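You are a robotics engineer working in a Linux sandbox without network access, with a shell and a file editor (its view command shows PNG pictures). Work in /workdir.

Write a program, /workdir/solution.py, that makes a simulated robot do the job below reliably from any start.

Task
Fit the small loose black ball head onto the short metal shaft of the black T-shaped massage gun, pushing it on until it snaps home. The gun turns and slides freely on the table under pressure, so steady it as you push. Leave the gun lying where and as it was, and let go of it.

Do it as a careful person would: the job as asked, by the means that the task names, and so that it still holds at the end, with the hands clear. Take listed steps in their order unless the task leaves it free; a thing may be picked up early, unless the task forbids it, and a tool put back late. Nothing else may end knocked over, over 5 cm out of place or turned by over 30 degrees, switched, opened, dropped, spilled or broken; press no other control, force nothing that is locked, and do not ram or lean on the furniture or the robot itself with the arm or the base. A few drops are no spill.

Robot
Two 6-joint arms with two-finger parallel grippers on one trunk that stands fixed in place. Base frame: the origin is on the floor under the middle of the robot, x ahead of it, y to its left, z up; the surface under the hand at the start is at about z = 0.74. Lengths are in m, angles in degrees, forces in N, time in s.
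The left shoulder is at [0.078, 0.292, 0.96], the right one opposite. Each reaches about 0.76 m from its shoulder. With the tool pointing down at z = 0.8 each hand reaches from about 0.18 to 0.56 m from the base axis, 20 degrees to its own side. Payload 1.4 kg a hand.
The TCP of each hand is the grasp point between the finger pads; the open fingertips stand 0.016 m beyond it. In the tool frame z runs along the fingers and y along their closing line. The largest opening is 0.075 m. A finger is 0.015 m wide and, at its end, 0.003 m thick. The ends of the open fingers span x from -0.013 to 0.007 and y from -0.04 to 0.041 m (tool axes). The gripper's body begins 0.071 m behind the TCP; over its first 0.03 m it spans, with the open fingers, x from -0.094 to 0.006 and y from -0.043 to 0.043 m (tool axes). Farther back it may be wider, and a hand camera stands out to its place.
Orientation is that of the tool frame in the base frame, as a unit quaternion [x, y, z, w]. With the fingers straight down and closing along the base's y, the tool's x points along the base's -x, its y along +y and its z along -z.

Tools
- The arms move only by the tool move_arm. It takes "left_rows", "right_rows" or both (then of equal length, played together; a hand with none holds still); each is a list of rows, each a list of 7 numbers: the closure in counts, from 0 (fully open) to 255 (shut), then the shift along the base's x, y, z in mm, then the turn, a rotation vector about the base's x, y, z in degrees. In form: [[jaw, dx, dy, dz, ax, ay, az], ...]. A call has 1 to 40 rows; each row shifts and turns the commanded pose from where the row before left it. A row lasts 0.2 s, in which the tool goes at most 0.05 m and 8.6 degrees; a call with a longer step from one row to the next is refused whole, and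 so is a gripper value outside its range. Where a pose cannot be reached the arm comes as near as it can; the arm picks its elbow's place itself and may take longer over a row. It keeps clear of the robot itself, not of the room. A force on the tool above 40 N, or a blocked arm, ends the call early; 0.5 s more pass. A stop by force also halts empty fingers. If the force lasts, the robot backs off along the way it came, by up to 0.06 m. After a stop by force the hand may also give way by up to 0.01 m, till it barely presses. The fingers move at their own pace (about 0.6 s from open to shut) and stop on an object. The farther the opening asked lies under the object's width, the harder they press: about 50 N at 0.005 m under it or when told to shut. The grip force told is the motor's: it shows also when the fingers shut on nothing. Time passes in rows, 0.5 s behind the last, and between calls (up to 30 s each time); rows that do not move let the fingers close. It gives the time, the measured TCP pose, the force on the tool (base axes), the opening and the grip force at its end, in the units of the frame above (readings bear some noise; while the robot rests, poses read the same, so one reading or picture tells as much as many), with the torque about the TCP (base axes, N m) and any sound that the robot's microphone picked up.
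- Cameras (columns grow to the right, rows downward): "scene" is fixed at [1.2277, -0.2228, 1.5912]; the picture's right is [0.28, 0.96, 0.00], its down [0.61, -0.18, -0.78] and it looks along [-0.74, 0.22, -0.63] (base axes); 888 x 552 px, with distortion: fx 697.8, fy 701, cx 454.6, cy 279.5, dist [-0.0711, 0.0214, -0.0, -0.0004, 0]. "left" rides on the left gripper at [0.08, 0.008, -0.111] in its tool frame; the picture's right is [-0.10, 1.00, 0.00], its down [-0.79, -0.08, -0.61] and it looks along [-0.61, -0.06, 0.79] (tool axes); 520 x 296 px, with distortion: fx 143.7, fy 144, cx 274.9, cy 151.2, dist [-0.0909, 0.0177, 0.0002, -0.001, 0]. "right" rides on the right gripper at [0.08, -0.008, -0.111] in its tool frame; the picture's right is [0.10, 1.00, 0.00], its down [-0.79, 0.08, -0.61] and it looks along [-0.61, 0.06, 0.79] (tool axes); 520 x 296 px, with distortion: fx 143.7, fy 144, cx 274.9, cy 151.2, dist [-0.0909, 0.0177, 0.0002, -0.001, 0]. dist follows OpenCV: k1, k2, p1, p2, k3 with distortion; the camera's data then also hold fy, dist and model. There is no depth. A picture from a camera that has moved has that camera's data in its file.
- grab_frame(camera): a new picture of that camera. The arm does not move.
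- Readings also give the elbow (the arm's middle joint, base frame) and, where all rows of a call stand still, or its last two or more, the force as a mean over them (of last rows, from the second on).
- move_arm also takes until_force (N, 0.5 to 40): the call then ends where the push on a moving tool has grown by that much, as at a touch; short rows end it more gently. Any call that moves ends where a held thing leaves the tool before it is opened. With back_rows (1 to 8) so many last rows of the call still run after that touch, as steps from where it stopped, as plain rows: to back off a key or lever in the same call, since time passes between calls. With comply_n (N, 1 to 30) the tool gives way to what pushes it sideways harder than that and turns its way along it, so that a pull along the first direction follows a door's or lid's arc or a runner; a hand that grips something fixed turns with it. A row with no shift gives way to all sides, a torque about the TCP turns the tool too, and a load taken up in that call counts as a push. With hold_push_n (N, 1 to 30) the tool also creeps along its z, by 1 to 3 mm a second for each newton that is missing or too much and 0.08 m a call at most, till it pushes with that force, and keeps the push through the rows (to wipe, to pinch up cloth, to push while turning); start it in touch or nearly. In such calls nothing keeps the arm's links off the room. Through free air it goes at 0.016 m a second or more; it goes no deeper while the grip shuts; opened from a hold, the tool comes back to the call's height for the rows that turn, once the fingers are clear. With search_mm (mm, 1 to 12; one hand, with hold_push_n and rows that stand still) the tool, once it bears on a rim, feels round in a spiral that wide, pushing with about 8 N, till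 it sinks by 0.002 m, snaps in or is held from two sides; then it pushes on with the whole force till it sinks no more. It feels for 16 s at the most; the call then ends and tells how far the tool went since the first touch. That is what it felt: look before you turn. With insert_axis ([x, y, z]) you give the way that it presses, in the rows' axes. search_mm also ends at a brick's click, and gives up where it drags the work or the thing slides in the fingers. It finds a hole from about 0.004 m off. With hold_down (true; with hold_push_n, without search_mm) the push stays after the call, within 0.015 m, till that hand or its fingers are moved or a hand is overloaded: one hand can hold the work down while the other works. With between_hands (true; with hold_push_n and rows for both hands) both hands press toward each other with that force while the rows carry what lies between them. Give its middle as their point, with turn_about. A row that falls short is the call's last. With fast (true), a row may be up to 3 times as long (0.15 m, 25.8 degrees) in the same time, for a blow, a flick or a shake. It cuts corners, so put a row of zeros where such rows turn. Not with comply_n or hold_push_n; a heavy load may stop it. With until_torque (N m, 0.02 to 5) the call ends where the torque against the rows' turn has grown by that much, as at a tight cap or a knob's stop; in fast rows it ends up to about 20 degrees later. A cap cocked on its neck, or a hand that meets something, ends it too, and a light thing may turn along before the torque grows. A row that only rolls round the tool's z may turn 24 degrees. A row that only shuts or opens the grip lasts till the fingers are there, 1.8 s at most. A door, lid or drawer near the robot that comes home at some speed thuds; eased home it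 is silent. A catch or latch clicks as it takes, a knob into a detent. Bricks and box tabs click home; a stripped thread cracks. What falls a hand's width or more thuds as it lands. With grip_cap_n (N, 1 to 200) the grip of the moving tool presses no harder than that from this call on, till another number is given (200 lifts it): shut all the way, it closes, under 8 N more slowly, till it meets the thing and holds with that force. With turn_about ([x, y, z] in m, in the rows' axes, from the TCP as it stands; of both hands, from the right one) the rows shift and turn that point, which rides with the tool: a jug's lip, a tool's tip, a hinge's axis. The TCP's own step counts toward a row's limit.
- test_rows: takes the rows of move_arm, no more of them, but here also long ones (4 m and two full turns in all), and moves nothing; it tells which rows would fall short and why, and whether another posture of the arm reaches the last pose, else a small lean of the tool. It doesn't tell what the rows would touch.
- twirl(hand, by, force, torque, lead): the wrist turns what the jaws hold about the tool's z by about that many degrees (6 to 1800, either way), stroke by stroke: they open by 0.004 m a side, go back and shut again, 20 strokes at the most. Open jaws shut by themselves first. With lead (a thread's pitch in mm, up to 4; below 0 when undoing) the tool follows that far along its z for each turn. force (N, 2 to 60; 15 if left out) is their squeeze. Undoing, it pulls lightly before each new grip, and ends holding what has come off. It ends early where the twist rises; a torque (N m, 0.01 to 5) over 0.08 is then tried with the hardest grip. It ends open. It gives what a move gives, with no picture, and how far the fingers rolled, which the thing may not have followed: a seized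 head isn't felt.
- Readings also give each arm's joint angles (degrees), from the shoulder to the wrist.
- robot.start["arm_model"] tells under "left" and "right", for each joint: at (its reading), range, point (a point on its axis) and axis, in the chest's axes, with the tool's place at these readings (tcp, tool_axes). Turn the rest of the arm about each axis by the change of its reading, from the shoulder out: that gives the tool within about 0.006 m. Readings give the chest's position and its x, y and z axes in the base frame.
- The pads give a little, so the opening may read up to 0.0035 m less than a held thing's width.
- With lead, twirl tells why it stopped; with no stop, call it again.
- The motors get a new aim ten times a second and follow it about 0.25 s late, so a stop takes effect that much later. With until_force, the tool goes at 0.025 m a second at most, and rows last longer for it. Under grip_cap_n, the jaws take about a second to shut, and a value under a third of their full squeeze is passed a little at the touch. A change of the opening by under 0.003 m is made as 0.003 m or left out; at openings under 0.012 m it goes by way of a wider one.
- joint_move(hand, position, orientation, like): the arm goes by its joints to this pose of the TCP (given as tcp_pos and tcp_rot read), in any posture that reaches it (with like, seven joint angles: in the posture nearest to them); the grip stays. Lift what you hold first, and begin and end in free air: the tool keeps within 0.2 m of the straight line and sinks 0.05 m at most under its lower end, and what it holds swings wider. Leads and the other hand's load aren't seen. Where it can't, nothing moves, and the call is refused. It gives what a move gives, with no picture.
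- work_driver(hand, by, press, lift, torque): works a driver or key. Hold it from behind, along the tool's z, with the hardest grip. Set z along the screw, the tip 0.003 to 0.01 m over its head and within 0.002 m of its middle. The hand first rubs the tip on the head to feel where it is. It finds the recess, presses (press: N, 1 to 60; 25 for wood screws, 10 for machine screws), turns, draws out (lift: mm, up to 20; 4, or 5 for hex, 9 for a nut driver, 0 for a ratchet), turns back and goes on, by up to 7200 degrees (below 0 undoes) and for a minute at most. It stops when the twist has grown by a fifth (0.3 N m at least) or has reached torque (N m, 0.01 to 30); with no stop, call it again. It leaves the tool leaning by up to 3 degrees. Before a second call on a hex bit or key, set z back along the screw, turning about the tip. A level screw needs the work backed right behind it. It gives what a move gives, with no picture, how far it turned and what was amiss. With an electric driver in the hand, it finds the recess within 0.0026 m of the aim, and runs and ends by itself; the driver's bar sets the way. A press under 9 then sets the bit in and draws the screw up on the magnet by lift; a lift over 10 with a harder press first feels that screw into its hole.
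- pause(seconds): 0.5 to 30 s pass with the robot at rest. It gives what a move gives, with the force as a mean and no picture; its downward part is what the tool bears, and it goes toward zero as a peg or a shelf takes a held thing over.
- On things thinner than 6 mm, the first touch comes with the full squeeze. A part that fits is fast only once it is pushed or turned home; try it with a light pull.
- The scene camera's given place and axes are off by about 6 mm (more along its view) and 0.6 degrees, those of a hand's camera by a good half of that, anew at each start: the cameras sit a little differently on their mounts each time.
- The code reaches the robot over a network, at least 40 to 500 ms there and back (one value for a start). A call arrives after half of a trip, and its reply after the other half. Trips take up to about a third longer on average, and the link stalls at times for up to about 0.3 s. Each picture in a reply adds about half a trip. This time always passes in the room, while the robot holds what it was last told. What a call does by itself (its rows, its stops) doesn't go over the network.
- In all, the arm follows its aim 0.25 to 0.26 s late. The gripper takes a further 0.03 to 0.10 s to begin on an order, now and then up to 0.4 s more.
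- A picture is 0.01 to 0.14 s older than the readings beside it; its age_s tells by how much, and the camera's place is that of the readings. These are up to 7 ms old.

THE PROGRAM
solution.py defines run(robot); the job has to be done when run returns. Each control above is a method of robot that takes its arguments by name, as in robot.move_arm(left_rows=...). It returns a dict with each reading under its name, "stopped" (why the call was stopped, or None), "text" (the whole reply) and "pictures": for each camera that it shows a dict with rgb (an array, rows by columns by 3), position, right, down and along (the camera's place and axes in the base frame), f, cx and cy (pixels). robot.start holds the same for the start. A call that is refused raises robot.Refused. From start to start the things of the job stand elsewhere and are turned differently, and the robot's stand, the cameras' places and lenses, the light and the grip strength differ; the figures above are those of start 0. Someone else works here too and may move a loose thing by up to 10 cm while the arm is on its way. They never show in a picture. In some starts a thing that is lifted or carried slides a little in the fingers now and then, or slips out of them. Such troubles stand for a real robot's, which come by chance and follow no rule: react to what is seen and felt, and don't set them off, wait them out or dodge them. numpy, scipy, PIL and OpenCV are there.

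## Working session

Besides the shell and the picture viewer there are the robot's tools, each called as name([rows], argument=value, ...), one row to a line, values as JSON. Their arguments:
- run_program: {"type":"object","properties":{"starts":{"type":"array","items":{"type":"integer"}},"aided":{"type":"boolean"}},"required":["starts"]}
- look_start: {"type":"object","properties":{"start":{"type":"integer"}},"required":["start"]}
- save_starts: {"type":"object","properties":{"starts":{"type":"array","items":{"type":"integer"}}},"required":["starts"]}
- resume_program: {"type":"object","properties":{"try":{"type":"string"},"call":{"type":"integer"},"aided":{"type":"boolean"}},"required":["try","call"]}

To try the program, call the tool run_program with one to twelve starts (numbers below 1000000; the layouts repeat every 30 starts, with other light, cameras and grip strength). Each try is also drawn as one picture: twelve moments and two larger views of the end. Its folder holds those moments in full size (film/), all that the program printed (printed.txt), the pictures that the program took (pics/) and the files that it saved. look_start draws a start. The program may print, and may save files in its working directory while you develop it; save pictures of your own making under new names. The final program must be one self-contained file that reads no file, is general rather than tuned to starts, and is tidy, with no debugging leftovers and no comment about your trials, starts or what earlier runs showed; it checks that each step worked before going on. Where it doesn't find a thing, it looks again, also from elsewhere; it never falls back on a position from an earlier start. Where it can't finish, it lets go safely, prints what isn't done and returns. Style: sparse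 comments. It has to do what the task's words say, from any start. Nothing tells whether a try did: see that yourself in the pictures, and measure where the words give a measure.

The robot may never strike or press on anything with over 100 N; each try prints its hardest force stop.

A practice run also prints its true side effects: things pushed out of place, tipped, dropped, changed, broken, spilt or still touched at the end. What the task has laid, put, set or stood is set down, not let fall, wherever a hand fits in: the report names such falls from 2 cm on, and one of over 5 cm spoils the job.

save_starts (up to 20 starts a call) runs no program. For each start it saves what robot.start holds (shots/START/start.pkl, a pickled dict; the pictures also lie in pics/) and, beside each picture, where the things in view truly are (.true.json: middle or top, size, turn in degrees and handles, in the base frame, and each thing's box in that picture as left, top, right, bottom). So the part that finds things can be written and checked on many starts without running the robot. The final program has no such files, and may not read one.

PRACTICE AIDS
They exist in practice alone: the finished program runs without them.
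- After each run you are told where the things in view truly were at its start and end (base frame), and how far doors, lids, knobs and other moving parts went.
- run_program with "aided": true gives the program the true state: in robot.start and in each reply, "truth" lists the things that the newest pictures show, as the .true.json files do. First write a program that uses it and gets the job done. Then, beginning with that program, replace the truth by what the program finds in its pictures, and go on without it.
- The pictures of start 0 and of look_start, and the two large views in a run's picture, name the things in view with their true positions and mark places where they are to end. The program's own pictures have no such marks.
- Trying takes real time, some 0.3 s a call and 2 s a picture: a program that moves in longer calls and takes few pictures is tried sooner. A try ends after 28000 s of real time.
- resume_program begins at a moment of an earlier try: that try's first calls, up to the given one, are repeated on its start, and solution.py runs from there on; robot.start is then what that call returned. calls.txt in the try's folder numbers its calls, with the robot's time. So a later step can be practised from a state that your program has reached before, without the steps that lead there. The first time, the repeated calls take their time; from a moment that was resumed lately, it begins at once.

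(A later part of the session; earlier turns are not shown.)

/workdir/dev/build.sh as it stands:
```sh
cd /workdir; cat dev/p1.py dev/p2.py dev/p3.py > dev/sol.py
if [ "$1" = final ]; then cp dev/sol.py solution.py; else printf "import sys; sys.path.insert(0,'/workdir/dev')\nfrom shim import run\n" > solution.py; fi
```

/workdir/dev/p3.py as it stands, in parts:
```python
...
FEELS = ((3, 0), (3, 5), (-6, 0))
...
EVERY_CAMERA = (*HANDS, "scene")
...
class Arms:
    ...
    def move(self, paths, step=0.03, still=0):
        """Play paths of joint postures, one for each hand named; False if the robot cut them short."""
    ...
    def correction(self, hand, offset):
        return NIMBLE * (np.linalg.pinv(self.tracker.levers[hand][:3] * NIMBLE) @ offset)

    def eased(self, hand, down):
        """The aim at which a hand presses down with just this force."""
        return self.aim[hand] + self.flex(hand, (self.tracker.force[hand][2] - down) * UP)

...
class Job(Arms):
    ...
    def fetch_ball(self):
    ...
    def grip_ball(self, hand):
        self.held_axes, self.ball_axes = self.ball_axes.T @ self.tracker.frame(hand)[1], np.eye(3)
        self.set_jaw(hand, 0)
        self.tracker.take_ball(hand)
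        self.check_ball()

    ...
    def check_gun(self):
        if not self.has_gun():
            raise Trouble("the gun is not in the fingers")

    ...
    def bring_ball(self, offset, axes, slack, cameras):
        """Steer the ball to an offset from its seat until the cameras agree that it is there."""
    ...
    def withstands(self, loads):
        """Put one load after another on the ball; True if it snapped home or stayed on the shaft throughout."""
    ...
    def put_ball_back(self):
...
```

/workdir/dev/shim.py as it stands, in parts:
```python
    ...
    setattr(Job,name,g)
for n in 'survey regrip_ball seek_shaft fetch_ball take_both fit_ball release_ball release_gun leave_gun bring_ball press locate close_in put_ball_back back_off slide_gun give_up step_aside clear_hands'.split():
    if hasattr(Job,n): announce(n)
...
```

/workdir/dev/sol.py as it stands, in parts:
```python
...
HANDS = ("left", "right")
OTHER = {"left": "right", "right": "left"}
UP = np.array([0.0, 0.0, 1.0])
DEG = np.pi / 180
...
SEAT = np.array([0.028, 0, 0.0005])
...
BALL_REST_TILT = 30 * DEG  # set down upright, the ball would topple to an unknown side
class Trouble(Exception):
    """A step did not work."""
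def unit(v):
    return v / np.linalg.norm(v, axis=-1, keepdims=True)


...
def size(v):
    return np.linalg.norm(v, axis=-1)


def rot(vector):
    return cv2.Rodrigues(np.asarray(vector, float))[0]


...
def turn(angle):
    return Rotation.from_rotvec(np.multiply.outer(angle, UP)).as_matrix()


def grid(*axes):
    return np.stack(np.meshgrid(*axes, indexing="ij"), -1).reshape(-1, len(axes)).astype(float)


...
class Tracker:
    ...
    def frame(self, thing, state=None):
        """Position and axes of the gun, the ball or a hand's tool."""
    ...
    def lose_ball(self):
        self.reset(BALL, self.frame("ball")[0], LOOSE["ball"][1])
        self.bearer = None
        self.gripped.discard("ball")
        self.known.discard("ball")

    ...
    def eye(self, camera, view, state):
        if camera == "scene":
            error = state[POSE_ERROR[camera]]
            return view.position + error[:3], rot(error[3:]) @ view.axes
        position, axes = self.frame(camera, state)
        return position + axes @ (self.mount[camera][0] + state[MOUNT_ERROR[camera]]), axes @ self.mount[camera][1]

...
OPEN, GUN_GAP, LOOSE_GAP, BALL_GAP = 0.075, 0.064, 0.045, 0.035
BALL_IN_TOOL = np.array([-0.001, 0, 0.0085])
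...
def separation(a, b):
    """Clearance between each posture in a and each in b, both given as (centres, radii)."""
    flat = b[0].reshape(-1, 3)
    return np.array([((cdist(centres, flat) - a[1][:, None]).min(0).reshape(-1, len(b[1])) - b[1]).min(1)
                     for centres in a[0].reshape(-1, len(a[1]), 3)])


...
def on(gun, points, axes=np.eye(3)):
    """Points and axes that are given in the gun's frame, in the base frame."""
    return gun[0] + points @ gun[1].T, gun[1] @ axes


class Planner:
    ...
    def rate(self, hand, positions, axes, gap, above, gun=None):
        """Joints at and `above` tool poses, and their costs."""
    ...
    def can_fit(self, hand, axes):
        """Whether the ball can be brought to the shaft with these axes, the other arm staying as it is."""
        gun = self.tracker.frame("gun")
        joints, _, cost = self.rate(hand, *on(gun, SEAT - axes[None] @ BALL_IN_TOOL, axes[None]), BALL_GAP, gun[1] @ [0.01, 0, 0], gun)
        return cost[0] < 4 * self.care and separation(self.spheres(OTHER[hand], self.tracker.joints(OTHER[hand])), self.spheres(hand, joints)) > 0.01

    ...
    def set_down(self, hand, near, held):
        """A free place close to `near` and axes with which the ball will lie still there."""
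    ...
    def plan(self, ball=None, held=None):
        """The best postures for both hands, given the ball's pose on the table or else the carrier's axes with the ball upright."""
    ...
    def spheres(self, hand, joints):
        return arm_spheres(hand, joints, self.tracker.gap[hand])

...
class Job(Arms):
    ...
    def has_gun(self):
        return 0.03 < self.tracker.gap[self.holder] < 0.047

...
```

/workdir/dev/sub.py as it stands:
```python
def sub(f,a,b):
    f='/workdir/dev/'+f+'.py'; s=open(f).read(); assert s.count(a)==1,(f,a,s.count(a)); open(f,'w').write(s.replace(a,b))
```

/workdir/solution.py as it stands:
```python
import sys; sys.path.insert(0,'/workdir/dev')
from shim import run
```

```bash
cd /workdir; cat dev/t23.py; echo ----; cat dev/xb.py; echo ----; cat dev/xp.py; echo; python dev/sum.py 04 05 | grep -v '^   ' | grep -oE '^[0-9]+|tilt[0-9]+|dist [0-9]+mm' | paste -sd' ' | fold -w 220
```

```text
"""t23.py RUNGLOB : the pick: posture, believed clearance, shifts in the tool frame while the jaws narrow, ball motion"""
import sys,pickle,glob,os,numpy as np
os.environ['OMP_NUM_THREADS']='1'
exec(open(os.environ.get('P1','/workdir/dev/p1.py')).read())
np.set_printoptions(precision=1,suppress=True,linewidth=250,sign=' ',floatmode='fixed')
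for d in [d for p in sys.argv[1:] for d in sorted(glob.glob(f'/workdir/runs/{p}'))]:
    st,EV=pickle.load(open(d+'/events.pkl','rb')); k=Tracker(st); h=[a[0] for name,a,*_ in EV if name=='take_ball']
    if not h: continue
    h=h[0]; o=[]; b0=None; low=99
    for name,a,T,n,g in EV:
        if name=='follow' and n==0 or name=='touch_table': continue
        if name=='take_ball': break
        p0,g0=k.read[h][0],k.gap[h]; R=k.frame(h)[1]; rel=(k.frame('ball')[0]-k.frame(h)[0])@R*1000
        tip=(k.placed(h,np.vstack([finger(FINGER_INNER_EDGE,s,k.gap[h]) for s in (1,-1)]),k.state)[:,2].min()-TABLE)*1000; low=min(low,tip); F=k.force[h][2]
        getattr(k,name)(*a)
        if name=='follow' and g0-k.gap[h]>.005 and g0<.06:
            b=T['ball head']; o.append(f"| g{g0*1000:.0f} tip{tip:4.1f} F{F:4.1f} rel{rel} d{(k.read[h][0]-p0)@R*1000} t{b['tilt']:2d}")
    print(os.path.basename(d)[1:].replace('start',''),h[0],f'{np.degrees(np.arcsin(-R[2,0])):3.0f}/{np.degrees(np.arcsin(R[2,1])):2.0f} low{low:4.1f}',*o)
----
import sys,pickle,re,numpy as np
sys.path.insert(0,'/workdir/dev')
from sol import *
def run(robot):
    job=Job(robot); job.survey(); out=[]; rng=np.random.default_rng(0)
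    for hand in HANDS:
        n=0
        while n<45:
            axes=turn(rng.uniform(0,2*np.pi))@tilted(np.array([rng.uniform(-30,45)]))[0]
            y=rng.uniform(-.12,.25); z=rng.choice([.77,.815,.86]); xs=np.arange(.40,.15,-.01)
            path=inverse(hand,np.c_[xs,0*xs+y,0*xs+z],axes+np.zeros((len(xs),1,1)))
            ok=np.cumprod(joint_margin(path)>0).astype(bool); path=path[ok]
            if len(path)<8 or job.planner.room(*arm_spheres(hand,path[-1],.075))[2].min()>.04: continue
            n+=1
            full=np.vstack([np.linspace(job.aim[hand],path[0],13)[:-1],path])
            r=robot.test_rows(**{hand+'_rows':[[0,*s] for s in strides(hand,full).tolist()]})
            out.append((hand,full,r['text']))
        job.go_to_lookout(hand,np.array([.3,.42,1.03]))
    pickle.dump(out,open('body.pkl','wb'))
----
import shim,sol
from sol import *
def exp(robot):
    job=Job(robot); job.survey()
    for i in range(3):
        job.fetch_ball(); job.put_ball_back()
sol.run=exp
run=shim.run

41 2 tilt3 dist 0mm 32 tilt4 dist 0mm 41 tilt2 dist 0mm 33 tilt2 dist 0mm 34 tilt1 dist 0mm 37 tilt4 dist 76mm 42 tilt2 dist 0mm 43 tilt5 dist 0mm 44 tilt3 dist 56mm 46 tilt9 dist 0mm 49 tilt2 dist 0mm 50 tilt2 dist 0mm 
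51 tilt4 dist 0mm 53 tilt3 dist 91mm 54 tilt4 dist 0mm 55 tilt1 dist 0mm 57 tilt1 dist 0mm 48 tilt2 dist 0mm 52 tilt134 dist 46mm 56 tilt1 dist 0mm 58 tilt5 dist 0mm 59 tilt14 dist 0mm 87 tilt1 dist 0mm 0 dist 0mm 2 dist
 0mm 3 dist 0mm 7 dist 0mm 10 dist 0mm 15 dist 0mm 17 dist 0mm 18 dist 0mm 26 dist 0mm 52 dist 0mm 58 dist 0mm 59 dist 0mm 52 tilt5 dist 77mm 58 tilt3 dist 96mm 59 tilt53 dist 0mm 100 tilt2 dist 0mm 101 tilt4 dist 0mm 10
2 tilt4 dist 0mm 103 dist 73mm 104 tilt4 dist 0mm 59 dist 0mm 100 dist 0mm 101 dist 0mm 103 dist 0mm 59 dist 0mm 100 dist 0mm 103 dist 0mm 59 tilt2 dist 0mm 103 tilt22 dist 52mm 105 tilt2 dist 0mm 106 tilt1 dist 0mm 107 
tilt0 dist 0mm 108 tilt1 dist 0mm 109 tilt1 dist 0mm 110 tilt1 dist 75mm 103 tilt1 dist 0mm 107 tilt2 dist 0mm 111 tilt4 dist 0mm 112 tilt1 dist 0mm 113 tilt2 dist 0mm 114 tilt2 dist 0mm 115 tilt2 dist 0mm 116 tilt3 dist
 0mm 117 tilt3 dist 0mm 118 tilt25 dist 0mm 119 tilt2 dist 0mm 120 tilt4 dist 0mm 121 tilt3 dist 0mm 122 tilt2 dist 0mm 123 tilt5 dist 0mm 124 tilt3 dist 0mm
```

```bash
cd /workdir; python dev/t23.py '051_*' '052_*' | cut -c1-200
```

```text
51_103 l  15/ 0 low 7.8 | g53 tip12.4 F 0.8 rel[  0.5   0.8  12.4] d[ 0.4  0.5  2.2] t 0 | g40 tip 8.4 F 0.7 rel[-0.7  0.8  8.6] d[-0.9  1.4  0.4] t 1
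51_107 l -29/-1 low 6.3 | g53 tip12.8 F 1.1 rel[-3.4  0.5 12.6] d[-0.1  1.0  0.3] t 0 | g40 tip 8.1 F-0.7 rel[-0.3  0.7  9.2] d[ 0.2  0.2  0.1] t 2
51_111 r -28/ 1 low 9.0 | g53 tip10.9 F 1.1 rel[-2.4 -0.8 11.0] d[-0.6 -0.2 -0.4] t 0 | g40 tip 9.0 F 1.0 rel[-1.5 -0.7  9.4] d[-0.3 -1.1  0.5] t 2
51_112 r -28/ 1 low 8.4 | g53 tip 8.8 F 1.0 rel[-1.3  0.5  9.5] d[-0.8 -0.1 -0.2] t 0 | g40 tip 8.4 F 1.8 rel[-1.2  0.3  9.0] d[-0.2  0.2  0.4] t 2
51_113 l -28/-1 low 6.5 | g53 tip11.5 F 2.3 rel[-2.9 -0.1 11.5] d[-0.8 -0.8  0.1] t 0 | g40 tip 7.3 F 0.9 rel[-0.9 -0.6  7.9] d[ 0.2 -2.7 -2.2] t 1
51_114 r -18/ 1 low 8.3 | g53 tip 9.5 F 1.3 rel[  0.1   0.3  10.7] d[-0.4 -0.2  0.1] t 0 | g40 tip 8.3 F 1.3 rel[-0.0  0.0  9.4] d[-0.5 -0.3 -0.2] t 1
51_115 l -30/ 0 low 7.7 | g53 tip11.6 F 0.2 rel[-4.2 -0.7 10.9] d[ 0.9 -1.9 -1.5] t 0 | g40 tip 8.8 F 1.3 rel[-1.8 -0.5  8.9] d[-0.3 -1.0 -0.5] t 2
51_116 l -30/-0 low 4.6 | g53 tip12.5 F 1.4 rel[-1.8  0.8 13.1] d[ 0.5  0.7  1.9] t 0 | g40 tip 7.4 F 0.7 rel[-0.7 -0.6  7.7] d[ 0.5 -0.2  0.6] t 1
52_117 r  -4/-0 low 7.2 | g53 tip10.9 F 0.2 rel[-1.5 -0.2 11.7] d[ 0.2 -0.2  0.2] t 0 | g40 tip 7.4 F 0.8 rel[-0.2 -0.4  8.0] d[-0.1 -1.2 -0.1] t 0
52_118 r -31/-0 low 4.5 | g53 tip10.7 F 0.8 rel[-2.6 -0.7 11.4] d[-0.7 -0.1  0.4] t 0 | g40 tip 8.4 F 1.0 rel[-1.9 -0.4  8.3] d[-0.1 -0.1  0.0] t25
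52_119 r -23/ 0 low 7.4 | g53 tip12.7 F 0.7 rel[-4.0 -0.2 12.1] d[-0.4 -0.2  0.3] t 0 | g40 tip 8.4 F 1.3 rel[-2.0  0.3  8.4] d[ 0.1  1.3  0.4] t 1
52_120 r -28/-2 low 5.4 | g53 tip10.1 F 1.3 rel[-2.0  0.2 10.9] d[-0.3 -0.6  0.0] t 0 | g40 tip 7.8 F 0.1 rel[-2.0 -0.3  8.1] d[ 0.2 -0.3  0.2] t 3
52_121 r -13/ 1 low 7.2 | g53 tip10.5 F 0.6 rel[-1.7  0.1 11.3] d[-0.0  0.2 -0.1] t 0 | g40 tip 7.4 F 1.6 rel[-1.0 -0.3  8.4] d[-0.1 -0.4  0.1] t 0
52_122 r -29/-0 low 5.6 | g53 tip10.1 F 2.2 rel[-0.5  0.3 12.0] d[ 0.8  0.6  0.8] t 0 | g40 tip 7.7 F 2.5 rel[-2.3  0.2  7.5] d[-0.3  0.1  0.2] t 1
52_123 r -30/ 0 low 6.8 | g53 tip10.2 F 1.6 rel[-1.8  0.6 11.0] d[-0.0 -0.6  0.4] t 0 | g40 tip 7.7 F 0.7 rel[-2.8 -0.1  7.0] d[-0.9 -2.7 -0.2] t 7
52_124 r -25/ 0 low 6.7 | g53 tip 9.2 F 0.7 rel[-1.3 -1.1 10.2] d[-0.6  0.6  0.0] t 0 | g40 tip 9.2 F 1.7 rel[-1.5  0.8  9.2] d[-0.7 -0.1 -0.0] t 3
```

```bash
cd /workdir; sed -n 14,26p runs/052_start118/calls.txt | cut -c1-330; cat > /tmp/j.py <<'EOF'
import pickle,numpy as np
np.set_printoptions(precision=1,suppress=True,linewidth=200)
st,EV=pickle.load(open('/workdir/runs/052_start118/events.pkl','rb'))
for name,a,T,n,g in EV:
    if name=='follow' and 14<n<29: print(n,np.array(a[0]['right_joint angles']),a[0]['right_ft_torque'],T['ball head']['centre'],T['ball head']['tilt'])
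EOF
python /tmp/j.py
```

```text
14 30.5 s grab_frame
15 32.1 s move_arm
16 33.6 s move_arm
17 35.1 s move_arm
18 36.7 s move_arm
19 36.9 s grab_frame
20 38.5 s move_arm
21 40.0 s move_arm
22 41.5 s move_arm
23 43.0 s move_arm
24 44.5 s move_arm
25 46.1 s move_arm
26 47.6 s move_arm
15 [ 10.8  40.7   0.  113.8  17.8  59.8 100. ] [-0.06, -0.03, -0.03] [0.42, -0.11, 0.755] 0
16 [ 11.2  40.7   0.  113.9  16.3  61.4 100.1] [0.03, 0.03, -0.01] [0.42, -0.11, 0.755] 0
17 [ 11.4  40.7   0.  114.1  16.1  61.9 100.2] [0.02, 0.07, 0.08] [0.42, -0.11, 0.755] 0
18 [ 11.4  40.7   0.  114.3  15.9  62.1 100.1] [0.07, 0.05, 0.05] [0.42, -0.11, 0.755] 0
20 [ 11.5  40.7   0.  114.3  16.   62.4 100.1] [0.04, -0.01, 0.0] [0.42, -0.11, 0.755] 0
21 [ 11.8  40.7   0.  114.5  15.7  63.3 100.1] [0.07, 0.0, 0.01] [0.42, -0.11, 0.755] 0
22 [ 10.9  42.5   0.  113.7  16.8  60.6 100.1] [-0.06, -0.08, 0.01] [0.417, -0.106, 0.754] 21
23 [ 10.6  42.7   0.  113.2  16.8  59.8 100.2] [-0.07, -0.02, -0.02] [0.417, -0.105, 0.754] 25
24 [ 10.6  42.7   0.  113.2  16.9  59.7 100.2] [-0.07, -0.07, -0.01] [0.417, -0.105, 0.754] 25
25 [ 10.6  42.7   0.  113.2  16.9  59.6 100.4] [-0.07, -0.03, 0.02] [0.417, -0.105, 0.754] 25
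26 [ 10.4  42.7   0.  113.   16.8  59.  100.4] [-0.09, -0.04, -0.02] [0.417, -0.105, 0.754] 25
27 [ 10.3  42.7   0.  112.7  17.3  59.  100.3] [-0.08, 0.02, -0.04] [0.417, -0.105, 0.754] 25
28 [ 10.3  42.7   0.  112.7  17.3  59.1 100.3] [-0.01, 0.06, -0.03] [0.417, -0.105, 0.754] 25
```

```bash
cd /workdir/dev; cp p1.py old_p1.py; cp p2.py old_p2.py; cp p3.py old_p3.py; cat > /tmp/e.py <<'EOF'
from sub import sub
sub('p1', "BALL_REST_TILT = 30 * DEG  # set down upright, the ball would topple to an unknown side",
 "BALL_TOPPLED = 26 * DEG  # a nudge tips the upright ball this far, and its looks don't tell")
sub('p2', '''    def can_fit(self, hand, axes):
        """Whether the ball can be brought to the shaft with these axes, the other arm staying as it is."""
        gun = self.tracker.frame("gun")
        joints, _, cost = self.rate(hand, *on(gun, SEAT - axes[None] @ BALL_IN_TOOL, axes[None]), BALL_GAP, gun[1] @ [0.01, 0, 0], gun)
        return cost[0] < 4 * self.care and separation(self.spheres(OTHER[hand], self.tracker.joints(OTHER[hand])), self.spheres(hand, joints)) > 0.01

''', '')
sub('p2', '''    def set_down(self, hand, near, held):
        """A free place close to `near` and axes with which the ball will lie still there."""
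        steps = np.arange(-0.1, 0.101, 0.02)
        x, y, heading, way = grid(steps, steps, np.arange(0, 360, 20) * DEG, (-1, 1)).T
        tipped = Rotation.from_rotvec(np.outer(way * BALL_REST_TILT, unit(held[:, 1] * [1, 1, 0]))).as_matrix()
        places, ball_axes = near + np.c_[x, y, 0 * x], turn(heading) @ tipped
''', '''    def set_down(self, hand, near, lay, held):
        """A free place close to `near` and axes with which the ball will lie still there: as it lay, unless that was upright."""
        steps, across = np.arange(-0.1, 0.101, 0.02), unit(held[:, 1] * [1, 1, 0])
        tips = np.array([rot(way * BALL_TOPPLED * across) for way in (-1.15, 1.15)] if upright(lay) else [lay])
        x, y, heading, tip = grid(steps, steps, np.arange(0, 360, 20) * DEG, range(len(tips))).T
        places, ball_axes = near + np.c_[x, y, 0 * x], turn(heading) @ tips[tip.astype(int)]
''')
sub('p2', '''def shortfall(''', '''def upright(axes):
    return axes[2, 2] > np.cos(BALL_TOPPLED / 2)


def shortfall(''')
sub('p3', "(0.003, 1.5, 0.053), (0, 1, 0.04))", "(0.003, 1.5, 0.055), (0, 1, 0.046))\nANGLE_SLACK = 5 * DEG")
sub('p3', '''# Where to aim beside the shaft (mm) and how to tip the ball (about x and y in degrees), one attempt after another.
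ATTEMPTS = [(0, 0, 0), (2.5, 0, 0), (-2.5, 0, 0), (0, 20, 0), (0, -20, 0), (0, 10, 18), (0, -10, 18), (0, -10, -18), (0, 10, -18),
            (0, 36, 0), (0, -36, 0)]
''', '''ASIDES = (0, 0.0025, -0.0025)  # where to aim beside the shaft, one attempt after another
''')
sub('p3', "< 1 and angle < 3.5 * DEG", "< 1 and angle < ANGLE_SLACK")
sub('p3', "if size(offset) > 0.01 or angle > 3.5 * DEG:", "if np.hypot(size(offset) / 0.01, angle / ANGLE_SLACK) > 1:")
sub('p3', '''        self.ball_axes = np.eye(3)  # how the ball lies on the table
        self.held_axes = None  # axes of the carrier at which the ball is upright
''', '''        self.ball_axes = np.eye(3)  # how the ball lies, or last lay
        self.held_axes = None  # axes of the carrier at which the ball is upright
        self.misses = 0
''')
sub('p3', "self.held_axes, self.ball_axes = self.ball_axes.T @ self.tracker.frame(hand)[1], np.eye(3)", "self.held_axes = self.ball_axes.T @ self.tracker.frame(hand)[1]")
sub('p3', "ball = self.planner.set_down(self.tracker.carrier, self.ball_rest, self.held_axes)", "ball = self.planner.set_down(self.tracker.carrier, self.ball_rest, self.ball_axes, self.held_axes)")
sub('p3', "self.planner.set_down(hand, self.ball_rest, self.held_axes)", "self.planner.set_down(hand, self.ball_rest, self.ball_axes, self.held_axes)")
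sub('p3', '''        rest, stayed = {**self.aim, self.tracker.carrier: self.eased(self.tracker.carrier, 1.5)}, True
''', '''        hand = self.tracker.carrier
        rest, stayed = {**self.aim, hand: self.eased(hand, 1.5)}, True
''')
sub('p3', "            self.move({self.holder: rest[self.holder]}, 0.008)\n", "            self.move({**rest, hand: rest[hand] + self.correction(hand, self.gun[1] @ [0.012, 0, 0.002])}, 0.008)\n")
sub('p3', '''        for aside, *tip in ATTEMPTS:
            axes = rot(np.r_[tip, 0] * DEG) @ self.plan["fit"]
            if any(tip) and not self.planner.can_fit(self.tracker.carrier, axes):
                continue
            self.bring_ball([0.01, aside / 1000, 0.001], axes, [0.003, 0.002, 0.0025], EVERY_CAMERA)
            for height in (-0.0015, 0.0025):
                self.bring_ball([0.0007, aside / 1000, height], axes, [0.0018, 0.001, 0.0015], HANDS)
            if self.withstands(FEELS):
                return
            self.check_gun()
        raise Trouble("the ball does not go onto the shaft")
''', '''        for aside in ASIDES:
            self.bring_ball([0.01, aside, 0.001], [0.003, 0.002, 0.0025], EVERY_CAMERA)
            for height in (-0.0015, 0.0025):
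                self.bring_ball([0.0007, aside, height], [0.0018, 0.001, 0.0015], HANDS)
            if self.withstands(FEELS):
                return
            self.check_gun()
        self.misses += 1
        if self.misses > 1:
            self.suppose_toppled()
        raise Trouble("the ball does not go onto the shaft")

    def suppose_toppled(self):
        """Take it that the ball had toppled before it was picked up, each time toward another side."""
        picked = self.ball_axes @ self.held_axes
        toward_pad = rot(BALL_TOPPLED * unit(np.cross(UP, picked[:, 1])))
        self.ball_axes = toward_pad if upright(self.ball_axes) else turn(140 * DEG) @ self.ball_axes
        self.held_axes = self.ball_axes.T @ picked
''')
sub('p3', '''    def bring_ball(self, offset, axes, slack, cameras):
        """Steer the ball to an offset from its seat until the cameras agree that it is there."""
        hand = self.tracker.carrier
''', '''    def bring_ball(self, offset, slack, cameras):
        """Steer the ball to an offset from its seat until the cameras agree that it is there."""
        hand, axes = self.tracker.carrier, self.plan["fit"]
''')
sub('p3', 'self.bring_ball([0.02, 0, 0.022], self.plan["fit"], [0.005] * 3, [hand])', 'self.bring_ball([0.02, 0, 0.022], [0.005] * 3, [hand])')
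sub('p3', '''            raise Trouble("the ball fell off the shaft")
        self.grip_ball(hand)
''', '''            raise Trouble("the ball fell off the shaft")
        self.ball_axes = np.eye(3)
        self.grip_ball(hand)
''')
sub('p3', "self.planner.care *= 2", "self.planner.care = min(2 * self.planner.care, 4)")
sub('p3', '''    for _ in range(5):
        try:''', '''    for _ in range(12):
        try:''')
EOF
PYTHONPATH=. python /tmp/e.py
sed -i "s/for n in 'survey regrip_ball/for n in 'survey suppose_toppled regrip_ball/" shim.py
cat > xt.py <<'EOF'
import shim,sol
from sol import *
_run=sol.run
def exp(robot):
    class J(Job):
        first=True
        def take_both(s):
            if J.first:
                J.first=False; s.fetch_ball(); hand=s.tracker.carrier
                rng=np.random.default_rng(int(s.ball_rest[0]*1e6)); a=rng.uniform(0,2*np.pi)
                s.ball_axes=rot(14*DEG*np.array([np.cos(a),np.sin(a),0])); s.put_ball_back(); s.ball_axes=np.eye(3)
            super().take_both()
    sol.Job=J
    _run(robot)
sol.run=exp
run=shim.run
EOF
cd /workdir; bash dev/build.sh; printf "import sys; sys.path.insert(0,'/workdir/dev')\nfrom xt import run\n" > solution.py; python -c "import sys; sys.path.insert(0,'dev'); import sol"
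```

```text
(no output)
```

run_program(starts=[118,121,124], aided=true)

```text
start 118: the program ran to its end; ended at 441 s after 367 calls; force stops 0; side effects: none; picture: runs/053_start118/film.png
truly, at the start (base frame, m): massage gun middle [0.49, 0.068, 0.76], turned -77.0 degrees; ball head middle [0.42, -0.11, 0.755], turned -90.0 degrees; flask cup middle [0.608, -0.365, 0.972], turned -70.0 degrees; mate cup middle [0.608, -0.267, 0.788], turned -90.0 degrees; vacuum flask middle [0.608, -0.365, 0.857], turned -70.0 degrees; phone middle [0.697, -0.12, 0.79], turned -130.0 degrees; flat side panel middle [0.665, 0.219, 0.74], its own corners [[0.559, 0.277, 0.74], [0.557, 0.165, 0.74], [0.772, 0.161, 0.74], [0.774, 0.273, 0.74]], 100% lying open
truly, at the end (base frame, m): massage gun middle [0.491, 0.064, 0.76], turned -78.0 degrees; ball head middle [0.553, 0.001, 0.761], turned -58.0 degrees; flat side panel middle [0.665, 0.219, 0.74], its own corners [[0.559, 0.277, 0.74], [0.557, 0.165, 0.74], [0.772, 0.161, 0.74], [0.774, 0.273, 0.74]], 100% lying open; phone middle [0.697, -0.12, 0.79], turned -130.0 degrees; mate cup middle [0.608, -0.267, 0.788], turned -90.0 degrees; flat side panel middle [0.726, 0.211, 0.741], its own corners [[0.622, 0.273, 0.741], [0.615, 0.162, 0.741], [0.83, 0.148, 0.74], [0.837, 0.26, 0.74]], 100% lying open; loose steel tube middle [0.779, 0.003, 0.745], turned -90.0 degrees; loose steel tube middle [0.791, -0.022, 0.745], turned -92.0 degrees; carton lid middle [0.783, -0.188, 0.795], turned to -0.0 degrees (shut 0.0, open 170.0); panel sleeve middle [0.616, 0.506, 0.748], turned -164.0 degrees; green carton middle [0.783, -0.188, 0.767], turned -130.0 degrees; loose steel tube middle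 [0.82, -0.01, 0.745], turned -92.0 degrees; loose steel tube middle [0.825, -0.042, 0.745], turned -92.0 degrees; black case middle [0.745, -0.366, 0.767], turned -130.0 degrees; instruction leaflet middle [0.846, -0.286, 0.794], its own corners [[0.881, -0.159, 0.804], [0.728, -0.344, 0.806], [0.813, -0.413, 0.8], [0.963, -0.228, 0.779]], 100% lying open; rack shelf middle [0.836, 0.476, 0.85], turned -164.0 degrees
truly, parts that move: carton lid turns from 0 (shut) to 170 (open) degrees: -0 at the start, -0 to -0 on the way, -0 at the end

start 121: the program ran to its end; ended at 723 s after 596 calls; force stops 0; side effects: none; picture: runs/053_start121/film.png
truly, at the start (base frame, m): massage gun middle [0.363, 0.012, 0.76], turned -71.0 degrees; ball head middle [0.37, -0.11, 0.755], turned -90.0 degrees; flask cup middle [0.558, -0.365, 0.972], turned -70.0 degrees; mate cup middle [0.558, -0.267, 0.788], turned -90.0 degrees; vacuum flask middle [0.558, -0.365, 0.857], turned -70.0 degrees; phone middle [0.647, -0.12, 0.79], turned -130.0 degrees; flat side panel middle [0.615, 0.219, 0.74], its own corners [[0.509, 0.277, 0.74], [0.507, 0.165, 0.74], [0.722, 0.161, 0.74], [0.724, 0.273, 0.74]], 100% lying open; pen middle [0.55, -0.46, 0.745], turned -30.0 degrees; carton lid middle [0.733, -0.188, 0.795], turned to -0.0 degrees (shut 0.0, open 170.0); black case middle [0.695, -0.366, 0.767], turned -130.0 degrees; flat side panel middle [0.676, 0.211, 0.741], its own corners [[0.572, 0.273, 0.741], [0.565, 0.162, 0.741], [0.78, 0.148, 0.74], [0.787, 0.26, 0.74]], 100% lying open; green carton middle [0.733, -0.188, 0.767], turned -130.0 degrees
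truly, at the end (base frame, m): massage gun middle [0.365, 0.013, 0.76], turned -72.0 degrees; ball head middle [0.433, -0.043, 0.761], turned -64.0 degrees; mate cup middle [0.558, -0.267, 0.788], turned -90.0 degrees; flat side panel middle [0.615, 0.219, 0.74], its own corners [[0.509, 0.277, 0.74], [0.507, 0.165, 0.74], [0.722, 0.161, 0.74], [0.724, 0.273, 0.74]], 100% lying open; vacuum flask middle [0.558, -0.365, 0.857], turned -70.0 degrees; phone middle [0.647, -0.12, 0.79], turned -130.0 degrees; flask cup middle [0.558, -0.365, 0.972], turned -70.0 degrees; flat side panel middle [0.676, 0.211, 0.741], its own corners [[0.572, 0.273, 0.741], [0.565, 0.162, 0.741], [0.78, 0.148, 0.74], [0.787, 0.26, 0.74]], 100% lying open; pen middle [0.55, -0.46, 0.745], turned -30.0 degrees; carton lid middle [0.733, -0.188, 0.795], turned to -0.0 degrees (shut 0.0, open 170.0); green carton middle [0.733, -0.188, 0.767], turned -130.0 degrees; black case middle [0.695, -0.366, 0.767], turned -130.0 degrees; loose steel tube middle [0.729, 0.003, 0.745], turned -90.0 degrees; loose steel tube middle [0.741, -0.022, 0.745], turned -92.0 degrees; loose steel tube middle [0.775, -0.042, 0.745], turned -92.0 degrees; loose steel tube middle [0.77, -0.01, 0.745], turned -92.0 degrees
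truly, parts that move: carton lid turns from 0 (shut) to 170 (open) degrees: -0 at the start, -0 to -0 on the way, -0 at the end

start 124: the program ran to its end; ended at 1528 s after 1007 calls; force stops 0; side effects: none; picture: runs/053_start124/film.png
truly, at the start (base frame, m): massage gun middle [0.385, 0.173, 0.76], turned -149.0 degrees; ball head middle [0.37, -0.06, 0.755], turned -90.0 degrees; flask cup middle [0.558, -0.315, 0.972], turned -70.0 degrees; mate cup middle [0.558, -0.217, 0.788], turned -90.0 degrees; vacuum flask middle [0.558, -0.315, 0.857], turned -70.0 degrees; inner tier steel tube middle [0.567, 0.552, 0.951], turned -164.0 degrees; panel sleeve middle [0.566, 0.556, 0.951], turned -164.0 degrees; phone middle [0.647, -0.07, 0.79], turned -130.0 degrees; flat side panel middle [0.615, 0.269, 0.74], its own corners [[0.509, 0.327, 0.74], [0.507, 0.215, 0.74], [0.722, 0.211, 0.74], [0.724, 0.323, 0.74]], 100% lying open; inner tier side panel middle [0.566, 0.556, 0.85], its own corners [[0.55, 0.61, 0.758], [0.582, 0.502, 0.758], [0.582, 0.502, 0.942], [0.55, 0.61, 0.942]], 5% lying open; flat side panel middle [0.676, 0.261, 0.741], its own corners [[0.572, 0.323, 0.741], [0.565, 0.212, 0.741], [0.78, 0.198, 0.74], [0.787, 0.31, 0.74]], 100% lying open; panel sleeve middle [0.566, 0.556, 0.748], turned -164.0 degrees; pen middle [0.55, -0.41, 0.745], turned -30.0 degrees
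truly, at the end (base frame, m): massage gun middle [0.388, 0.17, 0.76], turned -149.0 degrees; ball head middle [0.485, 0.059, 0.754], turned -10.0 degrees; phone middle [0.647, -0.07, 0.79], turned -130.0 degrees; loose steel tube middle [0.729, 0.053, 0.745], turned -90.0 degrees; mate cup middle [0.558, -0.217, 0.788], turned -90.0 degrees; flat side panel middle [0.615, 0.269, 0.74], its own corners [[0.509, 0.327, 0.74], [0.507, 0.215, 0.74], [0.722, 0.211, 0.74], [0.724, 0.323, 0.74]], 100% lying open; loose steel tube middle [0.741, 0.028, 0.745], turned -92.0 degrees; loose steel tube middle [0.77, 0.04, 0.745], turned -92.0 degrees; flat side panel middle [0.676, 0.261, 0.741], its own corners [[0.572, 0.323, 0.741], [0.565, 0.212, 0.741], [0.78, 0.198, 0.74], [0.787, 0.31, 0.74]], 100% lying open; loose steel tube middle [0.775, 0.008, 0.745], turned -92.0 degrees; carton lid middle [0.733, -0.138, 0.795], turned to -0.0 degrees (shut 0.0, open 170.0); green carton middle [0.733, -0.138, 0.767], turned -130.0 degrees; vacuum flask middle [0.558, -0.315, 0.857], turned -70.0 degrees; flask cup middle [0.558, -0.315, 0.972], turned -70.0 degrees; inner tier side panel middle [0.566, 0.556, 0.85], its own corners [[0.55, 0.61, 0.758], [0.582, 0.502, 0.758], [0.582, 0.502, 0.942], [0.55, 0.61, 0.942]], 5% lying open; panel sleeve middle [0.566, 0.556, 0.951], turned -164.0 degrees
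truly, parts that move: carton lid turns from 0 (shut) to 170 (open) degrees: -0 at the start, -0 to -0 on the way, -0 at the end
Not done: the ball head is not fitted (no posture lets both hands work on the gun).
```

```bash
cd /workdir; cat > /tmp/f.sh <<'EOF'
awk '/^# (plan|suppose|put_ball|fetch|regrip|give| no plan)|^## trouble in (take|fit|leave|fetch)/{print} /^# press 3 5|^# fit_ball|^# release_ball/{getline n; print $0, substr(n,1,10), substr(n,index(n,"true"))} /!!/{print substr($0,1,12), substr($0,index($0,"!!"),120)}' runs/$1/log.txt | cut -c1-150
EOF
bash /tmp/f.sh 053_start124 | grep -v 'press 3 5' | head -90
```

```text
# fetch_ball
# plan 2.92 carrier right hold [-60.8 -73. ] 266/30/-7 fit 144/-25/0 pick 330/-25/0  4.1s
# put_ball_back
# release_ball    43  81. true[ 86.7 136.9  -7. ] t41 
# fetch_ball
# plan 2.91 carrier right hold [-60.8 -73. ] 266/30/-7 fit 144/-25/0 pick 330/-25/0  3.3s
# plan 3.28 carrier right hold [-60.  -73.4] 270/35/0 fit 161/-22/-2 pick 329/-22/-2 slide[  31 -114  -40] 0.8s
# plan 3.59 carrier right hold [-60.8 -73. ] 266/30/-7 fit 198/-30/0 pick 170/-0/-1 slide[  0   0  60] 3.5s
# fit_ball    93 165. true[ 54.9   0.7  43. ] t43 
## trouble in fit_ball the ball does not go onto the shaft
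# plan 3.52 carrier right hold [-60.8 -73.4] 265/35/-7 fit 149/-22/-2 pick 329/-22/-2 slide[  32 -113  -20] 1.3s
# plan 3.97 carrier right hold [-60.8 -70. ] 270/-0/-8 fit 216/-30/0 pick 170/-0/-1 slide[ 16 -57  40] 4.0s
# fit_ball   214 336. true[53.2 -3.1 49. ] t43 
# suppose_toppled
## trouble in fit_ball the ball does not go onto the shaft
# plan 3.29 carrier right hold [-60.8 -72. ] 267/20/-8 fit 215/-20/24 pick 329/-20/24 slide[  0   0  60] 0.8s
# plan 3.73 carrier right hold [-60.8 -73. ] 266/30/-7 fit 144/-30/0 pick 240/-4/-1 slide[  35 -114  -20] 3.1s
# fit_ball   337 510. true[ 58.4 -13.2  40. ] t56 
# regrip_ball
## trouble in fit_ball the ball fell off the shaft
# fetch_ball
# plan 6.53 carrier right hold [-60.  -73.4] 270/35/0 fit 168/-5/0 pick 240/21/-1 slide[  36 -114  -40] 4.7s
# plan 6.29 carrier right hold [-60.  -73.4] 270/35/0 fit 168/-5/-0 pick 240/-5/-0 slide[  36 -114  -40] 1.3s
# plan 6.64 carrier right hold [-60.  -73.4] 270/35/0 fit 168/-5/0 pick 220/21/-1 slide[  36 -114  -40] 5.0s
# fit_ball   506 766. true[56.5 -0.3 46. ] t35 
# suppose_toppled
## trouble in fit_ball the ball does not go onto the shaft
# plan 11.51 carrier right hold [-59.2 -92.2] 276/45/6 fit 156/39/-17 pick 96/39/-17 slide[  0   0 -40] 2.8s
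#  no plan
# fit_ball   612 915. true[ 54.9   4.   45. ] t47 
# suppose_toppled
## trouble in fit_ball the ball does not go onto the shaft
# plan 25.28 carrier right hold [-93.    1.7] 0/-0/16 fit 217/15/25 pick 319/15/25 slide[  32 -115   60] 4.1s
#  no plan
# fit_ball   747 1121 true[ 56. -16.  46.] t67 
# suppose_toppled
## trouble in fit_ball the ball does not go onto the shaft
# plan 4.89 carrier right hold [-60.  -74.2] 270/45/0 fit 147/6/-23 pick 183/6/-23 slide[ 17 -57 -20] 2.6s
# plan 9.48 carrier right hold [-60.8 -73.8] 265/40/-6 fit 174/5/0 pick 280/31/-1 slide[ 17 -57  80] 6.4s
# fit_ball   879 1327 true[ 56.2   0.8  50. ] t20 
# suppose_toppled
## trouble in fit_ball the ball does not go onto the shaft
#  no plan
#  no plan
## trouble in take_both no posture lets both hands work on the gun
#  no plan
#  no plan
## trouble in take_both no posture lets both hands work on the gun
#  no plan
#  no plan
## trouble in take_both no posture lets both hands work on the gun
#  no plan
#  no plan
## trouble in take_both no posture lets both hands work on the gun
#  no plan
#  no plan
## trouble in take_both no posture lets both hands work on the gun
# give_up
# put_ball_back
# release_ball   1002 151 true[-72.   98.1  -7. ] t47 
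```

```bash
cd /workdir; n=$(grep -n '^# regrip_ball' runs/053_start124/log.txt | head -1 | cut -d: -f1); sed -n "$((n-30)),$((n+8))p" runs/053_start124/log.txt | cut -c1-190; for s in 118 121; do echo $s; bash /tmp/f.sh 053_start$s | grep -v 'press 3 5' | head -40; done
```

```text
  420 624.4 move r4 p[ 436.2   80.8  772.6] F[ 2.1 -1.1 -2.4] g27.3 true[28. -1. -1.] t59 
  421 626.1 move r4 p[ 436.2   80.8  772.6] F[ 4.7 -0.2 -2.4] g27.3 true[28. -1. -1.] t59 
L 422 right ss c0 g26/51 b42/42 est[28.5 -1.2 -0.3] true[28. -1. -1.] tilt59/1 dg[-6.1 -1.7 -2.4]-0.2 db[-6.4 -2.2 -1.8]
L 423 left  ss c0 g36/36 b21/21 est[28.4 -1.1 -0.4] true[28. -1. -1.] tilt59/1 dg[-6.1 -1.7 -2.4]-0.2 db[-6.3 -2.1 -1.9]
  424 629.5 move r4 p[ 436.    80.8  772.6] F[ 2.5 -0.7 -1.4] g27.3 true[28. -1.  0.] t59 
  425 631.3 move r4 p[ 436.    80.8  772.6] F[ 2.3 -1.2 -1.8] g27.3 true[28. -1.  0.] t59 
  426 633.0 move r4 p[ 436.    80.8  772.5] F[ 3.8 -0.8 -1.8] g27.3 true[28. -1.  0.] t59 
  427 634.7 move r4 p[ 435.9   80.9  772.6] F[ 6.5  0.1 -2.2] g27.3 true[28. -1.  0.] t59 
  428 636.4 move r4 p[ 435.8   80.9  772.6] F[ 2.8 -2.  -1.4] g27.3 true[28. -1.  0.] t59 
L 429 right ss c1 g26/51 b42/42 est[28.4 -1.4  0.1] true[28. -1.  0.] tilt59/1 dg[-6.1 -1.7 -2.4]-0.2 db[-6.6 -2.2 -2.5]
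L 430 left  ss c0 g36/36 b19/19 est[28.4 -1.3 -0.1] true[28. -1.  0.] tilt59/1 dg[-6.1 -1.7 -2.4]-0.2 db[-6.5 -2.1 -2.7]
# bring_ball [ 0.7 -2.5  2.5] [ 1.8  1.   1.5]
  431 639.8 move r4 p[ 435.9   80.8  772.8] F[ 5.1  0.6 -2.5] g27.3 true[28. -1.  0.] t59 
  432 641.5 move r4 p[ 433.9   80.5  775.2] F[ 2.4 -0.9 -2.1] g27.3 true[28. -3.  2.] t59 
L 433 right ss c0 g26/52 b44/44 est[28.3 -3.2  2.2] true[28. -3.  2.] tilt59/1 dg[-6.1 -1.7 -2.4]-0.2 db[-6.5 -2.1 -2.5]
L 434 left  ss c0 g36/36 b19/19 est[28.4 -3.3  2.2] true[28. -3.  2.] tilt59/1 dg[-6.2 -1.7 -2.4]-0.2 db[-6.6 -2.1 -2.4]
# press 3 0
  435 645.1 move l5 p[ 368.   161.2  768.3] F[ 1.6  1.   4.6] g36.5 r5 p[ 432.5   81.   774.7] F[ 5.4 -1.6  1.1] g27.3 true[28. -4.  2.] t59 
L 436 right ss c1 g26/51 b44/44 est[28.4 -3.4  2. ] true[28. -4.  2.] tilt59/1 dg[-6.5 -1.5 -2.5]-0.2 db[-6.  -1.9 -2.7]
L 437 left  ss c1 g36/37 b19/19 est[28.4 -3.6  2.4] true[28. -4.  2.] tilt59/1 dg[-6.4 -1.8 -2.5]-0.2 db[-6.1 -2.3 -2.4]
# press 3 5
  438 649.0 move l7 p[ 367.6  161.2  768. ] F[ 1.2  0.6  7.6] g36.5 r7 p[ 431.7   80.7  773.2] F[ 1.  -4.3  5.2] g27.3 true[28. -4.  2.] t59 
L 439 right ss c1 g25/52 b44/44 est[28.5 -3.7  2.3] true[28. -4.  2.] tilt59/1 dg[-6.6 -1.8 -2.6]-0.1 db[-6.4 -2.2 -2.5]
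L 440 left  ss c0 g36/36 b19/19 est[28.5 -3.6  2.3] true[28. -4.  2.] tilt59/1 dg[-6.8 -1.8 -2.6]-0.2 db[-6.5 -2.3 -2.5]
# press -6 0
  441 652.8 move l6 p[ 368.1  164.5  767.6] F[ 0.2 -1.4  7.7] g36.5 r6 p[ 434.6   76.6  773.1] F[ 4.3  4.4  0.9] g27.3 true[28. -4.  2.] t59 
L 442 right ss c2 g27/54 b44/44 est[28.6 -3.5  2.2] true[28. -4.  2.] tilt59/1 dg[-6.3 -2.  -2.7]-0.1 db[-6.  -2.6 -2.8]
L 443 left  ss c5 g36/36 b25/25 est[28.5 -3.3  2. ] true[28. -4.  2.] tilt59/1 dg[-6.5 -0.9 -2.7]-0.2 db[-5.9 -1.4 -3. ]
# press 0 0
  444 656.6 move l6 p[ 368.   162.1  768.6] F[-0.3  1.5  1.5] g36.5 r6 p[ 432.1   80.   774.2] F[ 2.5 -0.7  1.4] g27.3 true[28. -4.  2.] t59 
# regrip_ball
  445 658.0 move r1 p[ 426.    79.9  770.8] F[ 2.4 -0.4  1.2] g45.2 true[26. 20. -7.] t56 
L 446 left  sm c3 g36/37 est[28.  -0.   0.5] true[23. 21. -7.] tilt46/1 dg[-6.5 -1.7 -2.6]-0.0 db[-27.5  -6.7   4.7]
L 447 right hs c17 b40/44 est[ 21.9   8.2   4.1] true[23. 21. -7.] tilt47/1 dg[-5.5 -0.7 -2.4]0.4 db[-18.2   0.4   8.7]
L 448 left  sh c0 g36/37 est[ 21.7   8.3   4.2] true[23. 21. -7.] tilt47/1 dg[-5.6 -0.9 -2.5]0.2 db[-18.3   0.3   8.8]
L 449 right ss c9 g22/47 b46/46 est[ 23.1  11.2   3.7] true[23. 21. -7.] tilt47/1 dg[-5.4 -0.3 -3.2]0.3 db[-15.2  -0.4   7.4]
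## trouble in regrip_ball the ball fell off the shaft
## trouble in fit_ball the ball fell off the shaft
# back_off
118
# fetch_ball
# plan 2.10 carrier right hold [-95.5  -0. ] 180/25/0 fit 198/-30/0 pick 90/-30/0 slide[-66 -30 -20] 1.0s
# put_ball_back
# release_ball    34  54. true[ 187.5 -267.2   -7. ] t38 
# fetch_ball
# plan 2.01 carrier right hold [-95.5  -0. ] 180/25/0 fit 198/-30/0 pick 80/-30/0 slide[-65 -31 -20] 1.1s
# plan 2.13 carrier right hold [-96.  -0.] 180/30/0 fit 178/-26/2 pick 82/-26/2 slide[-66 -31   0] 0.4s
# fit_ball    72 104. true[56.6 -7.6 47. ] t36 
## trouble in fit_ball the ball does not go onto the shaft
# plan 2.59 carrier right hold [-96.  -0.] 180/30/0 fit 202/-26/2 pick 82/-26/2 slide[-65 -31 -20] 0.3s
# plan 3.29 carrier right hold [-95.5  -0. ] 180/25/0 fit 198/-30/0 pick 280/-0/1 slide[-65 -31 -20] 2.1s
# fit_ball   183 230. true[56.9 -2.  49. ] t35 
# suppose_toppled
## trouble in fit_ball the ball does not go onto the shaft
# plan 3.28 carrier right hold [-94.  -0.] 180/10/0 fit 202/-23/28 pick 82/-23/28 slide[  0   0 -20] 0.4s
# plan 3.30 carrier right hold [-95.5  -0. ] 180/25/0 fit 198/-30/0 pick 190/-4/1 slide[-66 -30 -20] 1.7s
# fit_ball   292 356. true[56.4 -3.2 48. ] t10 
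# regrip_ball
  349 422.9  !!', {'heard': 'snap'})
# release_ball   350 424. true[ 28.1   0.8   0. ] t1 
121
# fetch_ball
# plan 1.71 carrier right hold [-97.2   0.8] 174/45/-6 fit 168/-15/0 pick 110/-15/0  2.3s
# put_ball_back
# release_ball    31  54. true[ 74.2 -78.9  -7. ] t25 
# fetch_ball
# plan 1.71 carrier right hold [-97.2   0.8] 174/45/-6 fit 168/-15/0 pick 100/-15/0  1.7s
# plan 1.89 carrier right hold [-97.2   0.8] 174/45/-6 fit 167/-13/2 pick 101/-13/2  0.3s
# fit_ball    67 106. true[ 60.4   6.3  41. ] t27 
## trouble in fit_ball the ball does not go onto the shaft
# plan 2.50 carrier right hold [-97.2   0.8] 174/45/-6 fit 173/-13/2 pick 101/-13/2  0.6s
# plan 3.11 carrier right hold [-96.4   0.8] 175/35/-7 fit 192/-25/0 pick 300/5/1 slide[  0   0 -20] 4.6s
# fit_ball   184 240. true[ 53.2   1.5  51. ] t25 
# suppose_toppled
## trouble in fit_ball the ball does not go onto the shaft
# plan 1.83 carrier right hold [-96.4   0.8] 175/35/-7 fit 197/-12/28 pick 101/-12/28  0.2s
# fit_ball   282 347. true[ 52.    5.3  52. ] t22 
# suppose_toppled
## trouble in fit_ball the ball does not go onto the shaft
# plan 4.20 carrier right hold [-96.8   0.8] 175/40/-6 fit 210/-29/-17 pick 324/-29/-17 slide[  0   0 -40] 0.4s
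# plan 7.62 carrier right hold [-60. -61.] 90/-30/0 fit 162/15/0 pick 170/-11/-1 slide[  0   0  20] 6.9s
# fit_ball   397 486. true[ 50.8   3.9  45. ] t48 
# suppose_toppled
## trouble in fit_ball the ball does not go onto the shaft
# plan 7.57 carrier right hold [-60. -61.] 90/-30/0 fit 159/12/6 pick 183/12/6 slide[  0   0  20] 2.2s
# plan 2.39 carrier right hold [-96.4   0.8] 175/35/-7 fit 192/-25/0 pick 130/1/1 slide[  0   0 -20] 3.1s
# put_ball_back
# release_ball   489 596. true[ 73.8 -76.4  -7. ] t25 
# fetch_ball
# plan 2.35 carrier right hold [-97.2   0.8] 174/45/-6 fit 198/-20/0 pick 130/6/1 slide[  0   0 -20] 3.6s
# plan 2.24 carrier right hold [-97.2   0.8] 174/45/-6 fit 196/-19/2 pick 10/-19/2 slide[  0   0 -20] 0.3s
# fit_ball   533 658. true[ 51.2   0.7  48. ] t14 
# regrip_ball
  580 705.1  !!', {'heard': 'snap'})
# release_ball   582 708. true[ 28.4   1.    0. ] t1 
```

```bash
cd /workdir/dev; cat > /tmp/e.py <<'EOF'
from sub import sub
sub('p1', "BALL_TOPPLED = 26 * DEG  # a nudge tips the upright ball this far, and its looks don't tell",
 "BALL_TOPPLED = 30 * DEG  # a nudge tips the upright ball about this far, and its looks don't tell")
sub('p2', "for way in (-1.15, 1.15)]", "for way in (-1, 1)]")
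sub('p3', '''        self.misses += 1
        if self.misses > 1:
            self.suppose_toppled()
''', '''        self.misses += 1
''')
sub('p3', '''            self.tracker.lose_ball()
        if self.holder and not self.has_gun():''', '''            self.tracker.lose_ball()
        elif self.tracker.carrier and self.misses > 1:
            self.suppose_toppled()
        if self.holder and not self.has_gun():''')
EOF
PYTHONPATH=. python /tmp/e.py; cd /workdir; bash dev/build.sh; python - <<'EOF'
import ast,re
src=open('/workdir/dev/sol.py').read(); t=ast.parse(src)
names=set()
for n in ast.walk(t):
    if isinstance(n,(ast.FunctionDef,ast.ClassDef)): names.add(n.name)
    if isinstance(n,ast.Name) and isinstance(n.ctx,ast.Store): names.add(n.id)
    if isinstance(n,ast.Attribute) and isinstance(n.ctx,ast.Store): names.add(n.attr)
    if isinstance(n,ast.alias): names.add((n.asname or n.name))
    if isinstance(n,ast.arg): names.add(n.arg)
print([n for n in names if len(re.findall(r'\b'+re.escape(n)+r'\b',src))<2])
for i,l in enumerate(src.split('\n'),1):
    if len(l)>130: print(i,len(l),l.strip()[:60])
EOF
```

```text
['run']
529 137 rough, better = self.search(camera, view, thing, lying, free
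545 134 """Refine a state against the edges; also gives its clash wi
608 137 poor = [thing for thing in things if found[thing][0] < max(0
737 143 return centres[..., 2] - TABLE - radii, gun_distance(centres
757 133 cost = self.rate(hand, *on(gun, positions, axes), GUN_GAP, H
782 134 """Ways to bring the ball to the shaft with one of these til
823 132 """The best postures for both hands, given the ball's pose o
845 132 apart = separation(arm_spheres(OTHER[carrier], hold_joints[i
872 134 centres, radii = self.spheres(hand, np.vstack([np.linspace(a
878 145 if cost < best[0] and min(table.min(), gun.min()) > -0.005 a
888 150 asides = inverse(OTHER[hand], position + np.outer(offsets[:,
899 138 first, second = self.way(OTHER[hand], other, asides[i], star
976 131 count = int(max(10 * max(size(steps[:, :3]).max() / 1000 / s
983 133 short = [hand for hand in paths if reply["stopped"] or any(k
1016 132 self.play(self.planner.passage(hand, self.aim[hand], goal, s
1075 147 reports = [self.tracker.see(camera, self.picture(camera)) fo
1159 142 if self.close_in(hand, "ball", BALL_IN_TOOL, lambda: (self.t
1199 137 if not self.close_in(hand, "gun", GUN_IN_TOOL, lambda: on(se
```

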